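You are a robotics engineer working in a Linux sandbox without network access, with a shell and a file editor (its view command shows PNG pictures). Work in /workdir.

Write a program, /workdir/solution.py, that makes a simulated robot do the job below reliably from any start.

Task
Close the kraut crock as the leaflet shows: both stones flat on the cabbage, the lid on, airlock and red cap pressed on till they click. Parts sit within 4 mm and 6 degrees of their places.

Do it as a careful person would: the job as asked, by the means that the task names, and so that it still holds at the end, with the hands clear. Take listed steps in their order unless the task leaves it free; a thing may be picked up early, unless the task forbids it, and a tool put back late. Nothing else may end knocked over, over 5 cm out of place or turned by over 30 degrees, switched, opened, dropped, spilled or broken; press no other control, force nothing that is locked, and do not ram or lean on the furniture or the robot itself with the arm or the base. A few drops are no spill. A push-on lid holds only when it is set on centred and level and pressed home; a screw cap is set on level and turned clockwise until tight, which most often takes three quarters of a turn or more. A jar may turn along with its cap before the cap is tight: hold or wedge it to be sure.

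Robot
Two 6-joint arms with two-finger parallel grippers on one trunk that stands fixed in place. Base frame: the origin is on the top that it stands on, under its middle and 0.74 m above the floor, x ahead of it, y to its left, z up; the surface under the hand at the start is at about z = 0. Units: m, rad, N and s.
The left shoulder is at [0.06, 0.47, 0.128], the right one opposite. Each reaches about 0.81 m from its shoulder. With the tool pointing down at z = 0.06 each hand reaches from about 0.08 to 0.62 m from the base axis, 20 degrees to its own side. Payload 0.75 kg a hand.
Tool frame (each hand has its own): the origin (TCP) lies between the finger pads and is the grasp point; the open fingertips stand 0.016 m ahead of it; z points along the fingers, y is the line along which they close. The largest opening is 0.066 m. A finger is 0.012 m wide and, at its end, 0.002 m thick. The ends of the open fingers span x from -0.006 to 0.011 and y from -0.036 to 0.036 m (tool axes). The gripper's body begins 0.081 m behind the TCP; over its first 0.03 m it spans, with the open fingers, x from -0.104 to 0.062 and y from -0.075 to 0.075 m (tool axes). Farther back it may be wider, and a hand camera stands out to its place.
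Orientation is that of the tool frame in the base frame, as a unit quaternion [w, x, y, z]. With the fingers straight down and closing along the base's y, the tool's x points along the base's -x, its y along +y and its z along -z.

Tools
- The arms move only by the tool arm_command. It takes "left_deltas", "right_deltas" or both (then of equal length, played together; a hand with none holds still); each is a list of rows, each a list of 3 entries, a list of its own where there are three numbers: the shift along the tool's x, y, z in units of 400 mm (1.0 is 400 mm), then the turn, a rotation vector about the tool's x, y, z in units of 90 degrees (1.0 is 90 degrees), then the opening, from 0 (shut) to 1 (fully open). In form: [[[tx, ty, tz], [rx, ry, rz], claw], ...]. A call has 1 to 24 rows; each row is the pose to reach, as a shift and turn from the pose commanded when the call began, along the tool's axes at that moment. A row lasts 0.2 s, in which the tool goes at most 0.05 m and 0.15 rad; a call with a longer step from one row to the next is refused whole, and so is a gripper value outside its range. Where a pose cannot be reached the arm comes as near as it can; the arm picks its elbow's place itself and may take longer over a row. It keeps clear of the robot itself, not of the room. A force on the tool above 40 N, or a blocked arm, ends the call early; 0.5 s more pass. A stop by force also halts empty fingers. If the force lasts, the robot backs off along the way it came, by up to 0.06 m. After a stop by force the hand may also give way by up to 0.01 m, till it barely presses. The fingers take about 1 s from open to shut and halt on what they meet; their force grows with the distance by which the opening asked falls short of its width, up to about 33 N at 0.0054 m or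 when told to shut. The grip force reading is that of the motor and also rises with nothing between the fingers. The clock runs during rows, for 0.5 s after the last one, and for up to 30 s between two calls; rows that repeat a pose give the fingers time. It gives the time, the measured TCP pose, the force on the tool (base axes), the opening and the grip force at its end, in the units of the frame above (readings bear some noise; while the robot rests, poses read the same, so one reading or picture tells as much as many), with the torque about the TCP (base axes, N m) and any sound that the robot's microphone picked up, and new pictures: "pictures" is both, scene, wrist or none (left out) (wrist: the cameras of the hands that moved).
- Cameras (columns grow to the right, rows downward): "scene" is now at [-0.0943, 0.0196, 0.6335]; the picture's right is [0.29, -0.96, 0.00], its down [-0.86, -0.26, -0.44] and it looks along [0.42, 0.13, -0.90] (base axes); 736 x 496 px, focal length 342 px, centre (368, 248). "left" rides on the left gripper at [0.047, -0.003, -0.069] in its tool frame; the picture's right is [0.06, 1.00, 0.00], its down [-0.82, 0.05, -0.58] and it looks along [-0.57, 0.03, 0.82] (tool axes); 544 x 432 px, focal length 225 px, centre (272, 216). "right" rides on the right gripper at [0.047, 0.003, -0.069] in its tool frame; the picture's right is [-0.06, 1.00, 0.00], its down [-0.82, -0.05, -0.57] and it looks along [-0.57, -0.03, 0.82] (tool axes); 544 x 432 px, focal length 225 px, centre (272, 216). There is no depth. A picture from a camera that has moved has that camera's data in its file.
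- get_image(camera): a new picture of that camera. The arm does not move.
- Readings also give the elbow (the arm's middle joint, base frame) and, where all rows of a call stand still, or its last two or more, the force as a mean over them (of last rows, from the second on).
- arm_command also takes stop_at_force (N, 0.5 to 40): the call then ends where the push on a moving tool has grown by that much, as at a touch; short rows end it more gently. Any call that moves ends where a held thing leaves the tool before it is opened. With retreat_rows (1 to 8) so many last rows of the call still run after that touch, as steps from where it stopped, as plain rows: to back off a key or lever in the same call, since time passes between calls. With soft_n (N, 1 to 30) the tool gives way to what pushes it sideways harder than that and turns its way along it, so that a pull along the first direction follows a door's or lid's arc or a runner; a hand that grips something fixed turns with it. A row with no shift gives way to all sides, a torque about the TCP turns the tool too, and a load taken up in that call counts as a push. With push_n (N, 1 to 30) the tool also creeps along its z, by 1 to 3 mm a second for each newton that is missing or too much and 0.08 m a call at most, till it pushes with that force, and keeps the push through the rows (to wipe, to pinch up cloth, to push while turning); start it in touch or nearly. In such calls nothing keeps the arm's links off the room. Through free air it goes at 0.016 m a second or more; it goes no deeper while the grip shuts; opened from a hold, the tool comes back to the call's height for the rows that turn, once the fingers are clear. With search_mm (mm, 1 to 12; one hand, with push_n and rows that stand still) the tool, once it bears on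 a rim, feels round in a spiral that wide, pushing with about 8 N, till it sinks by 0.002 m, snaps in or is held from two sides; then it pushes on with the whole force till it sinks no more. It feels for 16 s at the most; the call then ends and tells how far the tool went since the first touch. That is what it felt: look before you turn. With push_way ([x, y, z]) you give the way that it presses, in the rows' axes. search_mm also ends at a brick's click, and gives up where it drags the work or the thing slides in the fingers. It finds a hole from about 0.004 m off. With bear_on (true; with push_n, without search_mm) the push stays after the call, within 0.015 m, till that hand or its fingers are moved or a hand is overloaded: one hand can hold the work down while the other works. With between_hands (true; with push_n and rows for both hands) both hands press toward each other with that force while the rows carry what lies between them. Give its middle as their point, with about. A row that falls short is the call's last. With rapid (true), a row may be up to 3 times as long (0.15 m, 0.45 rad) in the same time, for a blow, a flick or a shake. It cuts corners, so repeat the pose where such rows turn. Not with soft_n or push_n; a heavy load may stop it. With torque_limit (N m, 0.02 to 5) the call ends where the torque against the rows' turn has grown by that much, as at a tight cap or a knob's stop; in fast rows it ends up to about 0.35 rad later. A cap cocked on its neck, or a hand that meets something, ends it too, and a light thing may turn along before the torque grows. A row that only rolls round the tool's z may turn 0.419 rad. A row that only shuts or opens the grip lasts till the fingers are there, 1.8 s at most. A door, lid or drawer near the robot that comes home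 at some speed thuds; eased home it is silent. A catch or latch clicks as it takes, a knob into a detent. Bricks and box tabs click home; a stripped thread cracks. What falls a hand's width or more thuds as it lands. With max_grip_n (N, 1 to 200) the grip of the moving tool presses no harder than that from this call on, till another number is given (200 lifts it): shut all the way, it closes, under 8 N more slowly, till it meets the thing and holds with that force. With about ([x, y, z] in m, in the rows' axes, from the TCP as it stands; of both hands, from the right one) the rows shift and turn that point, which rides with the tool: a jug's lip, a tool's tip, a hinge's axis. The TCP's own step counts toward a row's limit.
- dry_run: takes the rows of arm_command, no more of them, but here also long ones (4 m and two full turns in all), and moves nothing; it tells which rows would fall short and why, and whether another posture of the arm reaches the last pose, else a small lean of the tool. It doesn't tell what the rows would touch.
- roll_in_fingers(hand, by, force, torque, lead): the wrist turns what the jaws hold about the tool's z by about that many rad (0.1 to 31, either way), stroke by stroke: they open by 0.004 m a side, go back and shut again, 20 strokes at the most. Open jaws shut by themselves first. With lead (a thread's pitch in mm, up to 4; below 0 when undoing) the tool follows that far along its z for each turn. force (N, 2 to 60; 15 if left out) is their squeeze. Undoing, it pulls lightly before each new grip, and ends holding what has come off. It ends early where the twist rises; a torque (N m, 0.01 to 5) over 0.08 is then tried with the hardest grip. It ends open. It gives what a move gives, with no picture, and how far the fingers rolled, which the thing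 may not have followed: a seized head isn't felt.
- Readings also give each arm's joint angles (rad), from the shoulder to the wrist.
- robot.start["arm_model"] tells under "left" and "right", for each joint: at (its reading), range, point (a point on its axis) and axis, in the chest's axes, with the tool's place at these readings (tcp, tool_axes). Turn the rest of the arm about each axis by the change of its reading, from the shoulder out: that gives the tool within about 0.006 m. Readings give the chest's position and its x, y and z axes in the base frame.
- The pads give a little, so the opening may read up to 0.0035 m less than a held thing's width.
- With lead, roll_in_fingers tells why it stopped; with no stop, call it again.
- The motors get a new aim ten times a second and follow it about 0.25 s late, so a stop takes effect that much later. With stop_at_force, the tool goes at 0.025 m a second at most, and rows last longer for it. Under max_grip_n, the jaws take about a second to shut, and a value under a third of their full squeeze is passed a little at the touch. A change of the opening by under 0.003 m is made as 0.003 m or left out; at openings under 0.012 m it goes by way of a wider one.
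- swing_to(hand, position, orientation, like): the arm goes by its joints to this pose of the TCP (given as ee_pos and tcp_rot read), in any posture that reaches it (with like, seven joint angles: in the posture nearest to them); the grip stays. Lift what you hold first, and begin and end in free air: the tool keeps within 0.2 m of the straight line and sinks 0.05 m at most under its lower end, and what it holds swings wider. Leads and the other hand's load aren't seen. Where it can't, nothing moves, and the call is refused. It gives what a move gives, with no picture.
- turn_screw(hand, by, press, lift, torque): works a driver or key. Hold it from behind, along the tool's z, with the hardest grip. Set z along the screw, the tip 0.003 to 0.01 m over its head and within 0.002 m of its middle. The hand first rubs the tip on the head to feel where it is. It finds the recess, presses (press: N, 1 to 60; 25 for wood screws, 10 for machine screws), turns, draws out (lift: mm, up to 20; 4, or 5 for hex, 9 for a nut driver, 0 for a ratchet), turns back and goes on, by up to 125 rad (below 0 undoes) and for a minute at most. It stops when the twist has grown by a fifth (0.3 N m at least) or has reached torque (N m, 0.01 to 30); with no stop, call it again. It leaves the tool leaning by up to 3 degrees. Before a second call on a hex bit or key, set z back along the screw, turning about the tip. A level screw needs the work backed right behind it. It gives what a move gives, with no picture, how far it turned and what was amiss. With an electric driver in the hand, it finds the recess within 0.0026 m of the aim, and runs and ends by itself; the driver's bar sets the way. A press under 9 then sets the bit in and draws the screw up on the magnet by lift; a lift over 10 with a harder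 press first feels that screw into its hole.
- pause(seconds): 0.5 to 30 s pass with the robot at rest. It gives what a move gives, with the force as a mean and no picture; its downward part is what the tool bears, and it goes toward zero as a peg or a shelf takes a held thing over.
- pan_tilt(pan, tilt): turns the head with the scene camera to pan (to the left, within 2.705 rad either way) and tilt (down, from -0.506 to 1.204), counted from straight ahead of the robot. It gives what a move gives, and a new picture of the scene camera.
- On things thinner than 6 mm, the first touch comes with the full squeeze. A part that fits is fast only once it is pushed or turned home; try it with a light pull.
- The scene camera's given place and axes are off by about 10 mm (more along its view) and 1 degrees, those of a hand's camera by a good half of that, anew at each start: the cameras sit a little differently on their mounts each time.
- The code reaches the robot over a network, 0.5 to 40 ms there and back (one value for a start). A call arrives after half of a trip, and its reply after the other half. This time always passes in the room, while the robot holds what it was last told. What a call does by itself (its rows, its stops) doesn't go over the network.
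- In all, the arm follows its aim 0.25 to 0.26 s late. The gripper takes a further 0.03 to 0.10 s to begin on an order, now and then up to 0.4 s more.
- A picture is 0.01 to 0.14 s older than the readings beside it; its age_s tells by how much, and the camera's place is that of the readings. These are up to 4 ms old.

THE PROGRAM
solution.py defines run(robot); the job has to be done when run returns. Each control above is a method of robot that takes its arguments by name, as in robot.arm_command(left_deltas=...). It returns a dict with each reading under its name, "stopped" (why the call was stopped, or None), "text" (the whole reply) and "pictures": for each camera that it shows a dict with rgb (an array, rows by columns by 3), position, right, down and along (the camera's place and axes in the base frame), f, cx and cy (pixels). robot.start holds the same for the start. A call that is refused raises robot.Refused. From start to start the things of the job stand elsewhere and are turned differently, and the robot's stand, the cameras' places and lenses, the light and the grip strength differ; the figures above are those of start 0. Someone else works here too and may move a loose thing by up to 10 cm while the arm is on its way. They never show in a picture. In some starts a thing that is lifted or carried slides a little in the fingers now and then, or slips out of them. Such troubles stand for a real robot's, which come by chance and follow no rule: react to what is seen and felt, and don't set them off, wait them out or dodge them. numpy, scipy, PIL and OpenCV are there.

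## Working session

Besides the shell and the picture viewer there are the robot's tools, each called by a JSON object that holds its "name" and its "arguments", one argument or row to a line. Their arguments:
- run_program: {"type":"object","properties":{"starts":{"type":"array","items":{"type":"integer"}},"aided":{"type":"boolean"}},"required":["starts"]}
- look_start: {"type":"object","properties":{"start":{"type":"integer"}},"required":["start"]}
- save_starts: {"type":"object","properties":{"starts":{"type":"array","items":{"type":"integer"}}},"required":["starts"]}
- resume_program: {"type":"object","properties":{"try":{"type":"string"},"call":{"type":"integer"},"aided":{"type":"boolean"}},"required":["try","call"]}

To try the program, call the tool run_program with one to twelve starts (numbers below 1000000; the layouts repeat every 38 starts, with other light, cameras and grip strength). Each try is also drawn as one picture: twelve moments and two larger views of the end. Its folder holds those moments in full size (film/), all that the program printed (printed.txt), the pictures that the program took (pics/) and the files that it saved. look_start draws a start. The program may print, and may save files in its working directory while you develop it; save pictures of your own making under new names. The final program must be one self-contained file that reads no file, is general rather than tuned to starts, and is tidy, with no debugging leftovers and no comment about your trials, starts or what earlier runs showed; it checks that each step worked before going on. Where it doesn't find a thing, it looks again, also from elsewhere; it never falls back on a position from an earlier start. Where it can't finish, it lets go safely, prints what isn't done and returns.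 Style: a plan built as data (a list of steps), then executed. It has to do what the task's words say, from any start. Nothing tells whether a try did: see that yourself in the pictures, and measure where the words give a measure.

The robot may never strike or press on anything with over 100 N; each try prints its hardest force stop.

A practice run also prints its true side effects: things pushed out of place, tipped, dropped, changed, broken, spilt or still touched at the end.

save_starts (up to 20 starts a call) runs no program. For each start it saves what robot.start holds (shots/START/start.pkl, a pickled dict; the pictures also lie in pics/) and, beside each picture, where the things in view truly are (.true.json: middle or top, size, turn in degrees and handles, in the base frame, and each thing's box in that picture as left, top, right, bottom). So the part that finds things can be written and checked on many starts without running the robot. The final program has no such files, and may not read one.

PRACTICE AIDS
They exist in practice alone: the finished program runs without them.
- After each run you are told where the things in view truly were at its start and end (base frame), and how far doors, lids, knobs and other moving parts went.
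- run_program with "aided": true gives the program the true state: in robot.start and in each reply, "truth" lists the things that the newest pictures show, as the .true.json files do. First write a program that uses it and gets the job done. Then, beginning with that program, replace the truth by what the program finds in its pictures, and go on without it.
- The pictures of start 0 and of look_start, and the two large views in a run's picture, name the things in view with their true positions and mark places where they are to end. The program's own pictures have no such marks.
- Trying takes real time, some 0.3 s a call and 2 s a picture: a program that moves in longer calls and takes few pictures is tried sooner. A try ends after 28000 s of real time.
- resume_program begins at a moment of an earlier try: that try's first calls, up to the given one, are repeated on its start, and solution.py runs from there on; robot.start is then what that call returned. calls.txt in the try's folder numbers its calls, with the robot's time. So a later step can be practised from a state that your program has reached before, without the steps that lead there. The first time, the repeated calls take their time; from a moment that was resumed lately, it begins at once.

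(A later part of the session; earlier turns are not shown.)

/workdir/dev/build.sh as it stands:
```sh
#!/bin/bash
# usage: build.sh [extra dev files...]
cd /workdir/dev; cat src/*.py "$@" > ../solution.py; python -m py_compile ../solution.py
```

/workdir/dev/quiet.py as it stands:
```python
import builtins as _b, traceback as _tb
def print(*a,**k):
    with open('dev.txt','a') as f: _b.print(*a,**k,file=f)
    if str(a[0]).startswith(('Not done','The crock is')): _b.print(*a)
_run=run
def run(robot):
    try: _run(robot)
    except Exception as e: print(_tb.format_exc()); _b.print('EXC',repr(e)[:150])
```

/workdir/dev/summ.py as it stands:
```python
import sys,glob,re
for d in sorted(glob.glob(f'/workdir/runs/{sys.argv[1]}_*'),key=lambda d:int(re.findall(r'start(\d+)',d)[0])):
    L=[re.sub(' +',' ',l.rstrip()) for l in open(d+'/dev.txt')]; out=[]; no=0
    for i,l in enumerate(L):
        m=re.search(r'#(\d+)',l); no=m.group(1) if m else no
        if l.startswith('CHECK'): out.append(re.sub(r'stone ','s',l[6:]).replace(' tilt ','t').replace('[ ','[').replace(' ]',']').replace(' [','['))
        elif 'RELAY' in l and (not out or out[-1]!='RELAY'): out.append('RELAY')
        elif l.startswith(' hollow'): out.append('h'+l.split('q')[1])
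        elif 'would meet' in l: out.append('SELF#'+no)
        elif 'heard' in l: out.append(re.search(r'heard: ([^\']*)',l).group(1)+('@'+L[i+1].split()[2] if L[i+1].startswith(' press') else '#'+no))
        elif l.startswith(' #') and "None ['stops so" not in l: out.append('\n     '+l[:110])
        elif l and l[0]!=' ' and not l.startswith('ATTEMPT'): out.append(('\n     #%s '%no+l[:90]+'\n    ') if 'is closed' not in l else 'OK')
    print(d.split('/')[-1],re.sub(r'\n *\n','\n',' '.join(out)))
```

{"name": "run_program", "arguments": {
  "starts": [4045,4046,4047,4048,4049,4050,4051,4052,4053,4056,4058,4059]
}}

```text
start 4045: the program ran to its end; ended at 280 s after 168 calls; force stops 0; side effects: none; picture: runs/038_start4045/film.png
truly, at the start (base frame, m): kraut crock middle [0.388, 0.009, 0.063], turned 97.0 degrees; weight stone middle [0.186, 0.087, 0.017], turned -82.0 degrees; weight stone middle [0.079, 0.285, 0.017], turned -30.0 degrees; crock lid middle [0.401, -0.214, 0.02], turned -18.0 degrees; airlock middle [0.349, -0.481, 0.016], turned -28.0 degrees; airlock cap middle [0.188, -0.101, 0.007], turned -57.0 degrees; drilled block middle [0.366, -0.393, 0.014], turned -84.0 degrees; kraut crock leaflet middle [0.622, -0.108, 0.133], turned -80.0 degrees
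truly, at the end (base frame, m): kraut crock middle [0.388, 0.009, 0.063], turned 97.0 degrees; crock lid middle [0.388, 0.011, 0.137], turned -122.0 degrees; airlock middle [0.388, 0.011, 0.174], turned -166.0 degrees; airlock cap middle [0.388, 0.011, 0.209], turned -57.0 degrees; drilled block middle [0.366, -0.393, 0.014], turned -84.0 degrees
The crock is closed.

start 4046: the program ran to its end; ended at 295 s after 188 calls; force stops 0; side effects: none; picture: runs/038_start4046/film.png
truly, at the start (base frame, m): kraut crock middle [0.338, -0.002, 0.063], turned -105.0 degrees; weight stone middle [0.121, 0.049, 0.017], turned 104.0 degrees; weight stone middle [0.218, 0.354, 0.017], turned 67.0 degrees; crock lid middle [0.163, -0.274, 0.02], turned -103.0 degrees; airlock middle [0.474, -0.358, 0.016], turned 92.0 degrees; airlock cap middle [0.338, -0.187, 0.007], turned -140.0 degrees; kraut crock leaflet middle [0.616, 0.087, 0.133], turned -88.0 degrees; drilled block middle [0.324, -0.376, 0.014], turned -86.0 degrees
truly, at the end (base frame, m): kraut crock middle [0.334, 0.0, 0.063], turned -109.0 degrees; weight stone middle [0.365, 0.018, 0.089], turned -63.0 degrees; crock lid middle [0.332, -0.001, 0.137], turned -2.0 degrees; airlock middle [0.332, -0.001, 0.174], turned 180.0 degrees; airlock cap middle [0.332, -0.001, 0.209], turned 131.0 degrees; drilled block middle [0.324, -0.376, 0.014], turned -86.0 degrees
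The crock is closed.

start 4047: the program ran to its end; ended at 329 s after 400 calls; force stops 0; side effects: none; picture: runs/038_start4047/film.png
truly, at the start (base frame, m): kraut crock middle [0.277, 0.081, 0.063], turned 156.0 degrees; weight stone middle [0.309, 0.301, 0.017], turned 134.0 degrees; weight stone middle [0.288, 0.559, 0.017], turned 48.0 degrees; crock lid middle [0.214, -0.123, 0.02], turned -95.0 degrees; airlock middle [0.223, -0.366, 0.016], turned 165.0 degrees; airlock cap middle [0.139, -0.324, 0.007], turned -107.0 degrees; drilled block middle [0.302, -0.279, 0.014], turned -92.0 degrees
truly, at the end (base frame, m): kraut crock middle [0.279, 0.08, 0.063], turned 158.0 degrees; crock lid middle [0.279, 0.079, 0.137], turned 10.0 degrees; airlock middle [0.279, 0.079, 0.174], turned -75.0 degrees; airlock cap middle [0.279, 0.079, 0.209], turned 118.0 degrees; drilled block middle [0.302, -0.279, 0.014], turned -92.0 degrees
lid: the lid does not come down on its seat
The crock is closed.

start 4048: the program ran to its end; ended at 470 s after 375 calls; force stops 0; side effects: none; picture: runs/038_start4048/film.png
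truly, at the start (base frame, m): kraut crock middle [0.297, -0.066, 0.063], turned 41.0 degrees; weight stone middle [0.342, 0.179, 0.017], turned -75.0 degrees; weight stone middle [0.158, 0.269, 0.017], turned -32.0 degrees; crock lid middle [0.293, -0.303, 0.02], turned -93.0 degrees; airlock middle [0.104, -0.183, 0.016], turned 39.0 degrees; airlock cap middle [0.067, -0.342, 0.007], turned 33.0 degrees; kraut crock leaflet middle [0.56, -0.007, 0.133], turned -74.0 degrees; drilled block middle [0.31, -0.458, 0.014], turned -86.0 degrees
truly, at the end (base frame, m): kraut crock middle [0.297, -0.068, 0.063], turned 40.0 degrees; weight stone middle [0.321, -0.043, 0.089], turned -45.0 degrees; weight stone middle [0.274, -0.092, 0.089], turned 135.0 degrees; crock lid middle [0.296, -0.07, 0.137], turned 148.0 degrees; airlock middle [0.296, -0.07, 0.174], turned -59.0 degrees; airlock cap middle [0.296, -0.07, 0.209], turned -115.0 degrees; drilled block middle [0.31, -0.458, 0.014], turned -86.0 degrees
lid: the lid is not seen where it should be
cap: the cap did not click
The crock is closed.

start 4049: the program ran to its end; ended at 375 s after 295 calls; force stops 0; side effects: none; picture: runs/038_start4049/film.png
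truly, at the start (base frame, m): kraut crock middle [0.289, -0.096, 0.063], turned -8.0 degrees; weight stone middle [0.24, 0.077, 0.017], turned -174.0 degrees; weight stone middle [0.187, 0.344, 0.017], turned -137.0 degrees; crock lid middle [0.335, -0.338, 0.02], turned -179.0 degrees; airlock middle [0.021, -0.153, 0.016], turned 119.0 degrees; airlock cap middle [0.388, -0.48, 0.007], turned 160.0 degrees; kraut crock leaflet middle [0.537, -0.141, 0.133], turned -87.0 degrees
truly, at the end (base frame, m): kraut crock middle [0.289, -0.096, 0.063], turned -8.0 degrees; weight stone middle [0.253, -0.094, 0.089], turned 89.0 degrees; crock lid middle [0.291, -0.097, 0.137], turned -59.0 degrees; airlock middle [0.291, -0.097, 0.174], turned -56.0 degrees; airlock cap middle [0.291, -0.097, 0.209], turned 126.0 degrees; drilled block middle [0.256, -0.478, 0.014], turned -88.0 degrees; kraut crock leaflet middle [0.537, -0.141, 0.133], turned -87.0 degrees
stone 2: the stone 2 does not sit right
The crock is closed.

start 4050: the program ran to its end; ended at 364 s after 256 calls; force stops 0; side effects: none; picture: runs/038_start4050/film.png
truly, at the start (base frame, m): kraut crock middle [0.412, -0.005, 0.063], turned -85.0 degrees; weight stone middle [0.212, 0.078, 0.017], turned 104.0 degrees; weight stone middle [0.341, 0.297, 0.017], turned 25.0 degrees; crock lid middle [0.3, -0.263, 0.02], turned 177.0 degrees; airlock middle [0.08, -0.274, 0.016], turned 110.0 degrees; airlock cap middle [0.17, -0.077, 0.007], turned -175.0 degrees; kraut crock leaflet middle [0.622, -0.037, 0.133], turned -89.0 degrees; drilled block middle [0.294, -0.436, 0.014], turned -90.0 degrees
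truly, at the end (base frame, m): kraut crock middle [0.412, -0.005, 0.063], turned -85.0 degrees; crock lid middle [0.41, -0.006, 0.137], turned -79.0 degrees; airlock middle [0.41, -0.006, 0.174], turned -14.0 degrees; airlock cap middle [0.41, -0.006, 0.209], turned 109.0 degrees; drilled block middle [0.294, -0.436, 0.014], turned -90.0 degrees
airlock: the airlock is not seen where it should be
The crock is closed.

start 4051: the program ran to its end; ended at 343 s after 206 calls; force stops 0; side effects: none; picture: runs/038_start4051/film.png
truly, at the start (base frame, m): kraut crock middle [0.238, -0.017, 0.063], turned -98.0 degrees; weight stone middle [0.464, 0.07, 0.017], turned -144.0 degrees; weight stone middle [0.185, 0.294, 0.017], turned -140.0 degrees; crock lid middle [0.349, -0.227, 0.02], turned -89.0 degrees; airlock middle [0.179, -0.163, 0.016], turned -45.0 degrees; airlock cap middle [0.424, -0.382, 0.007], turned -88.0 degrees; drilled block middle [0.259, -0.38, 0.014], turned -97.0 degrees; kraut crock leaflet middle [0.65, -0.047, 0.133], turned -95.0 degrees
truly, at the end (base frame, m): kraut crock middle [0.238, -0.017, 0.063], turned -98.0 degrees; weight stone middle [0.205, -0.024, 0.089], turned 105.0 degrees; weight stone middle [0.272, -0.008, 0.089], turned -75.0 degrees; crock lid middle [0.238, -0.019, 0.137], turned 106.0 degrees; airlock middle [0.238, -0.019, 0.174], turned -56.0 degrees; airlock cap middle [0.238, -0.019, 0.209], turned -134.0 degrees; drilled block middle [0.259, -0.38, 0.014], turned -97.0 degrees
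stone 2: the stone 2 is not seen where it should be
The crock is closed.

start 4052: the program ran to its end; ended at 337 s after 467 calls; force stops 0; side effects: none; picture: runs/038_start4052/film.png
truly, at the start (base frame, m): kraut crock middle [0.251, 0.007, 0.063], turned -1.0 degrees; weight stone middle [0.098, 0.278, 0.017], turned 12.0 degrees; weight stone middle [0.328, 0.365, 0.017], turned 120.0 degrees; crock lid middle [0.432, -0.138, 0.02], turned -12.0 degrees; airlock middle [0.168, -0.363, 0.016], turned 75.0 degrees; airlock cap middle [0.199, -0.185, 0.007], turned 129.0 degrees; drilled block middle [0.282, -0.352, 0.014], turned -109.0 degrees; kraut crock leaflet middle [0.652, -0.018, 0.133], turned -93.0 degrees
truly, at the end (base frame, m): kraut crock middle [0.251, 0.007, 0.063], turned -1.0 degrees; crock lid middle [0.249, 0.007, 0.137], turned -72.0 degrees; airlock middle [0.249, 0.007, 0.174], turned 127.0 degrees; airlock cap middle [0.249, 0.007, 0.209], turned 54.0 degrees; drilled block middle [0.282, -0.352, 0.014], turned -109.0 degrees
The crock is closed.

start 4053: the program ran to its end; ended at 304 s after 322 calls; force stops 0; side effects: none; picture: runs/038_start4053/film.png
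truly, at the start (base frame, m): kraut crock middle [0.187, 0.119, 0.063], turned -86.0 degrees; weight stone middle [0.047, 0.312, 0.017], turned 164.0 degrees; weight stone middle [0.295, 0.359, 0.017], turned 129.0 degrees; crock lid middle [0.217, -0.102, 0.02], turned -93.0 degrees; airlock middle [0.307, -0.248, 0.016], turned -96.0 degrees; airlock cap middle [0.026, -0.26, 0.007], turned -67.0 degrees; kraut crock leaflet middle [0.563, 0.119, 0.133], turned -85.0 degrees; drilled block middle [0.236, -0.24, 0.014], turned -96.0 degrees
truly, at the end (base frame, m): kraut crock middle [0.187, 0.119, 0.063], turned -86.0 degrees; crock lid middle [0.187, 0.118, 0.137], turned -94.0 degrees; airlock middle [0.187, 0.118, 0.174], turned -75.0 degrees; airlock cap middle [0.187, 0.118, 0.209], turned 159.0 degrees; drilled block middle [0.236, -0.24, 0.014], turned -96.0 degrees
The crock is closed.

start 4056: the program ran to its end; ended at 369 s after 499 calls; force stops 0; side effects: none; picture: runs/038_start4056/film.png
truly, at the start (base frame, m): kraut crock middle [0.304, -0.093, 0.063], turned -97.0 degrees; weight stone middle [0.184, 0.104, 0.017], turned -149.0 degrees; weight stone middle [0.221, 0.267, 0.017], turned 34.0 degrees; crock lid middle [0.396, -0.327, 0.02], turned -68.0 degrees; airlock middle [0.099, -0.26, 0.016], turned -106.0 degrees; airlock cap middle [0.173, -0.403, 0.007], turned -88.0 degrees; kraut crock leaflet middle [0.596, -0.102, 0.133], turned -80.0 degrees; drilled block middle [0.315, -0.486, 0.014], turned -83.0 degrees
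truly, at the end (base frame, m): kraut crock middle [0.304, -0.093, 0.063], turned -97.0 degrees; weight stone middle [0.338, -0.083, 0.089], turned -75.0 degrees; weight stone middle [0.271, -0.101, 0.089], turned 102.0 degrees; crock lid middle [0.303, -0.094, 0.137], turned 64.0 degrees; airlock middle [0.303, -0.094, 0.174], turned 179.0 degrees; airlock cap middle [0.303, -0.094, 0.209], turned 80.0 degrees; drilled block middle [0.315, -0.486, 0.014], turned -83.0 degrees
stone 1: the right hand was stopped: stopped in row 5 (right hand): the held thing left the tool; the commanded pose is now the measured one
The crock is closed.

start 4058: the program ran to its end; ended at 401 s after 358 calls; force stops 0; side effects: none; picture: runs/038_start4058/film.png
truly, at the start (base frame, m): kraut crock middle [0.401, -0.129, 0.063], turned 93.0 degrees; weight stone middle [0.275, 0.076, 0.017], turned 1.0 degrees; weight stone middle [0.441, 0.066, 0.017], turned 106.0 degrees; crock lid middle [0.149, -0.147, 0.02], turned 74.0 degrees; airlock middle [0.285, -0.495, 0.016], turned -3.0 degrees; airlock cap middle [0.104, -0.342, 0.007], turned 7.0 degrees; drilled block middle [0.298, -0.366, 0.014], turned -90.0 degrees
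truly, at the end (base frame, m): kraut crock middle [0.401, -0.129, 0.063], turned 93.0 degrees; crock lid middle [0.4, -0.13, 0.137], turned -91.0 degrees; airlock middle [0.4, -0.13, 0.174], turned 95.0 degrees; airlock cap middle [0.4, -0.13, 0.209], turned 100.0 degrees; drilled block middle [0.298, -0.366, 0.014], turned -90.0 degrees
airlock: the right hand was stopped: stopped in row 7 (right hand): the held thing left the tool; the commanded pose is now the measured one
cap: the right hand was stopped: stopped in row 13 (right hand): the held thing left the tool; the commanded pose is now the measured one
The crock is closed.

start 4059: the program ran to its end; ended at 371 s after 219 calls; force stops 0; side effects: none; picture: runs/038_start4059/film.png
truly, at the start (base frame, m): kraut crock middle [0.413, -0.009, 0.063], turned 90.0 degrees; weight stone middle [0.211, -0.086, 0.017], turned -67.0 degrees; weight stone middle [0.401, -0.299, 0.017], turned -55.0 degrees; crock lid middle [0.062, 0.199, 0.02], turned 166.0 degrees; airlock middle [0.235, 0.205, 0.016], turned 78.0 degrees; airlock cap middle [0.356, 0.355, 0.007], turned 136.0 degrees; drilled block middle [0.167, 0.358, 0.014], turned 94.0 degrees
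truly, at the end (base frame, m): kraut crock middle [0.414, -0.006, 0.063], turned 88.0 degrees; crock lid middle [0.412, -0.006, 0.137], turned 74.0 degrees; airlock middle [0.412, -0.006, 0.174], turned 165.0 degrees; airlock cap middle [0.412, -0.006, 0.209], turned -154.0 degrees; drilled block middle [0.167, 0.358, 0.014], turned 94.0 degrees
stone 1: the stone 1 is not seen where it should be
lid: the lid does not come down on its seat
The crock is closed.
```

```bash
cd /workdir/dev; for s in 4046 4047 4059; do echo $s; ls ../runs/038_start$s/pics/*.png | xargs -n1 basename | sed 's/.png//;s/_left/l/;s/_right/r/;s/_scene/S/' | tr '\n' ' '; echo; done; ./build.sh dbg.py trace.py quiet.py
```

```text
4046
000l 000r 000S 001l 003r 006S 007S 010l 012l 014l 017l 020l 024l 027l 029l 031l 034l 036l 038l 047l 048S 054r 056r 058r 061r 064r 067r 069r 071r 074r 076r 078r 081r 090r 091S 093r 096r 098r 100r 104r 108r 109S 111r 113r 115r 124r 125S 130r 132r 135r 137r 140r 144r 146r 148r 150r 153r 155r 157r 168S 171r 174r 176r 178r 180r 183r 184r 188r 190r 192r 194r 204r 206r 209r 
4047
000l 000r 000S 001l 003r 005S 006S 008l 011l 013l 015l 019l 023l 026l 028l 030l 039l 040S 042l 045l 047l 050l 052l 056l 059l 061l 064l 066l 068l 077l 078S 082r 085r 087r 089r 093r 097r 098S 100r 102r 113S 117r 118S 120r 122r 130r 131S 134r 137r 139r 141r 144r 148r 150r 152r 154r 157r 159r 170S 326r 388r 390r 392r 395r 396r 400r 402r 404r 406r 416r 420l 422l 
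4059
000l 000r 000S 001l 003r 006S 007S 008S 009S 012r 014r 016r 024S 027r 029r 031r 034r 037r 041r 044r 046r 048r 051r 053r 055r 064r 065S 068r 070r 072r 075r 078r 082r 084r 087r 089r 091r 093r 096r 104r 105S 110l 115l 118l 120l 123l 127l 128S 130l 132l 141S 143l 144S 146l 148l 150l 158l 159S 161l 163l 165l 168l 171l 174l 177l 179l 181l 183l 185l 187l 198S 201l 203l 206l 208l 211l 212l 215l 217l 220l 222l 224l 234l 237r 239r 
```

{"name": "run_program", "arguments": {
  "starts": [4046,4047,4048,4059],
  "aided": true
}}

```text
start 4046: the program ran to its end; ended at 292 s after 193 calls; force stops 0; side effects: none; picture: runs/039_start4046/film.png
truly, at the start (base frame, m): kraut crock middle [0.338, -0.002, 0.063], turned -105.0 degrees; weight stone middle [0.121, 0.049, 0.017], turned 104.0 degrees; weight stone middle [0.218, 0.354, 0.017], turned 67.0 degrees; crock lid middle [0.163, -0.274, 0.02], turned -103.0 degrees; airlock middle [0.474, -0.358, 0.016], turned 92.0 degrees; airlock cap middle [0.338, -0.187, 0.007], turned -140.0 degrees; kraut crock leaflet middle [0.616, 0.087, 0.133], turned -88.0 degrees; drilled block middle [0.324, -0.376, 0.014], turned -86.0 degrees
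truly, at the end (base frame, m): kraut crock middle [0.338, -0.002, 0.063], turned -105.0 degrees; weight stone middle [0.369, 0.016, 0.089], turned -60.0 degrees; crock lid middle [0.337, -0.003, 0.137], turned 1.0 degrees; airlock middle [0.337, -0.003, 0.174], turned -179.0 degrees; airlock cap middle [0.337, -0.003, 0.209], turned 130.0 degrees; drilled block middle [0.324, -0.376, 0.014], turned -86.0 degrees
The crock is closed.

start 4047: the program ran to its end; ended at 300 s after 435 calls; force stops 0; side effects: none; picture: runs/039_start4047/film.png
truly, at the start (base frame, m): kraut crock middle [0.277, 0.081, 0.063], turned 156.0 degrees; weight stone middle [0.309, 0.301, 0.017], turned 134.0 degrees; weight stone middle [0.288, 0.559, 0.017], turned 48.0 degrees; crock lid middle [0.214, -0.123, 0.02], turned -95.0 degrees; airlock middle [0.223, -0.366, 0.016], turned 165.0 degrees; airlock cap middle [0.139, -0.324, 0.007], turned -107.0 degrees; drilled block middle [0.302, -0.279, 0.014], turned -92.0 degrees
truly, at the end (base frame, m): kraut crock middle [0.277, 0.081, 0.063], turned 156.0 degrees; crock lid middle [0.277, 0.08, 0.137], turned -19.0 degrees; airlock middle [0.277, 0.08, 0.174], turned -73.0 degrees; airlock cap middle [0.277, 0.08, 0.209], turned 118.0 degrees; drilled block middle [0.302, -0.279, 0.014], turned -92.0 degrees
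The crock is closed.

start 4048: the program ran to its end; ended at 370 s after 782 calls; force stops 0; side effects: none; picture: runs/039_start4048/film.png
truly, at the start (base frame, m): kraut crock middle [0.297, -0.066, 0.063], turned 41.0 degrees; weight stone middle [0.342, 0.179, 0.017], turned -75.0 degrees; weight stone middle [0.158, 0.269, 0.017], turned -32.0 degrees; crock lid middle [0.293, -0.303, 0.02], turned -93.0 degrees; airlock middle [0.104, -0.183, 0.016], turned 39.0 degrees; airlock cap middle [0.067, -0.342, 0.007], turned 33.0 degrees; kraut crock leaflet middle [0.56, -0.007, 0.133], turned -74.0 degrees; drilled block middle [0.31, -0.458, 0.014], turned -86.0 degrees
truly, at the end (base frame, m): kraut crock middle [0.297, -0.067, 0.063], turned 41.0 degrees; weight stone middle [0.32, -0.041, 0.089], turned -44.0 degrees; weight stone middle [0.272, -0.09, 0.089], turned 135.0 degrees; crock lid middle [0.296, -0.068, 0.137], turned 10.0 degrees; airlock middle [0.296, -0.068, 0.174], turned -60.0 degrees; airlock cap middle [0.296, -0.068, 0.209], turned -128.0 degrees; drilled block middle [0.31, -0.458, 0.014], turned -86.0 degrees
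The crock is closed.

start 4059: the program ran to its end; ended at 333 s after 195 calls; force stops 0; side effects: none; picture: runs/039_start4059/film.png
truly, at the start (base frame, m): kraut crock middle [0.413, -0.009, 0.063], turned 90.0 degrees; weight stone middle [0.211, -0.086, 0.017], turned -67.0 degrees; weight stone middle [0.401, -0.299, 0.017], turned -55.0 degrees; crock lid middle [0.062, 0.199, 0.02], turned 166.0 degrees; airlock middle [0.235, 0.205, 0.016], turned 78.0 degrees; airlock cap middle [0.356, 0.355, 0.007], turned 136.0 degrees; drilled block middle [0.167, 0.358, 0.014], turned 94.0 degrees
truly, at the end (base frame, m): kraut crock middle [0.413, -0.009, 0.063], turned 90.0 degrees; crock lid middle [0.412, -0.009, 0.137], turned 101.0 degrees; airlock middle [0.412, -0.009, 0.174], turned 165.0 degrees; airlock cap middle [0.412, -0.009, 0.209], turned -151.0 degrees; drilled block middle [0.167, 0.358, 0.014], turned 94.0 degrees
The crock is closed.
```

```bash
cd /workdir/dev; ./build.sh; cmp ../solution.py solution_038.py && echo same; wc ../solution.py; python summ.py 039 | grep -v arm_command | cut -c1-200 | head -120
```

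```text
same
 1734 10388 88045 ../solution.py
039_start4046 s1[0.4 -0.2 -0.1]t0.8 s2[-0.3 1.4 0.4]t0.8 lid[0. 0.3 1.2]t0.1 snap@18 h0.27 cap[0.1 -0.7 -0.9]t0.6 snap@19 OK
039_start4047 s1[-0.6 -0.5 0.4]t0.8 s2[1.3 0.8 0.3]t1.0 lid[-0.5 -0.2 -0.7]t0.1 snap@18 h0.31 cap[-0.7 -0.3 -0.5]t0.3 snap@19 OK
039_start4048 s1[-0.7 1. -0.3]t0.3 s2[-1.9 -0.8 -0.7]t0.8 lid[2.9 -1. -0.5]t0.5 snap@18 RELAY 
     #145 cap: the cap is not seen where it should be
     h0.08 cap[-0.6 0.4 -3.3]t0.7 snap@24 OK
039_start4059 s1[-0.4 0.3 -0.8]t1.2 s2[1.2 1. 0.4]t1.4 
     #96 lid: the lid does not come down on its seat
     lid[0.2 -0.1 -2.6]t0.4 snap@15 h0.38 cap[-0.3 -0.6 -0.7]t0.2 snap@24 OK
```

```bash
cd /workdir/dev; python inside.py 038 388,9 338,-2 277,81 297,-66 289,-96 412,-5 238,-17 251,7 187,119 304,-93 401,-129 413,-9; ls -la /tmp/s.png
```

```text
-rw-r--r-- 1 agent agent 1382330 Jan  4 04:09 /tmp/s.png
```

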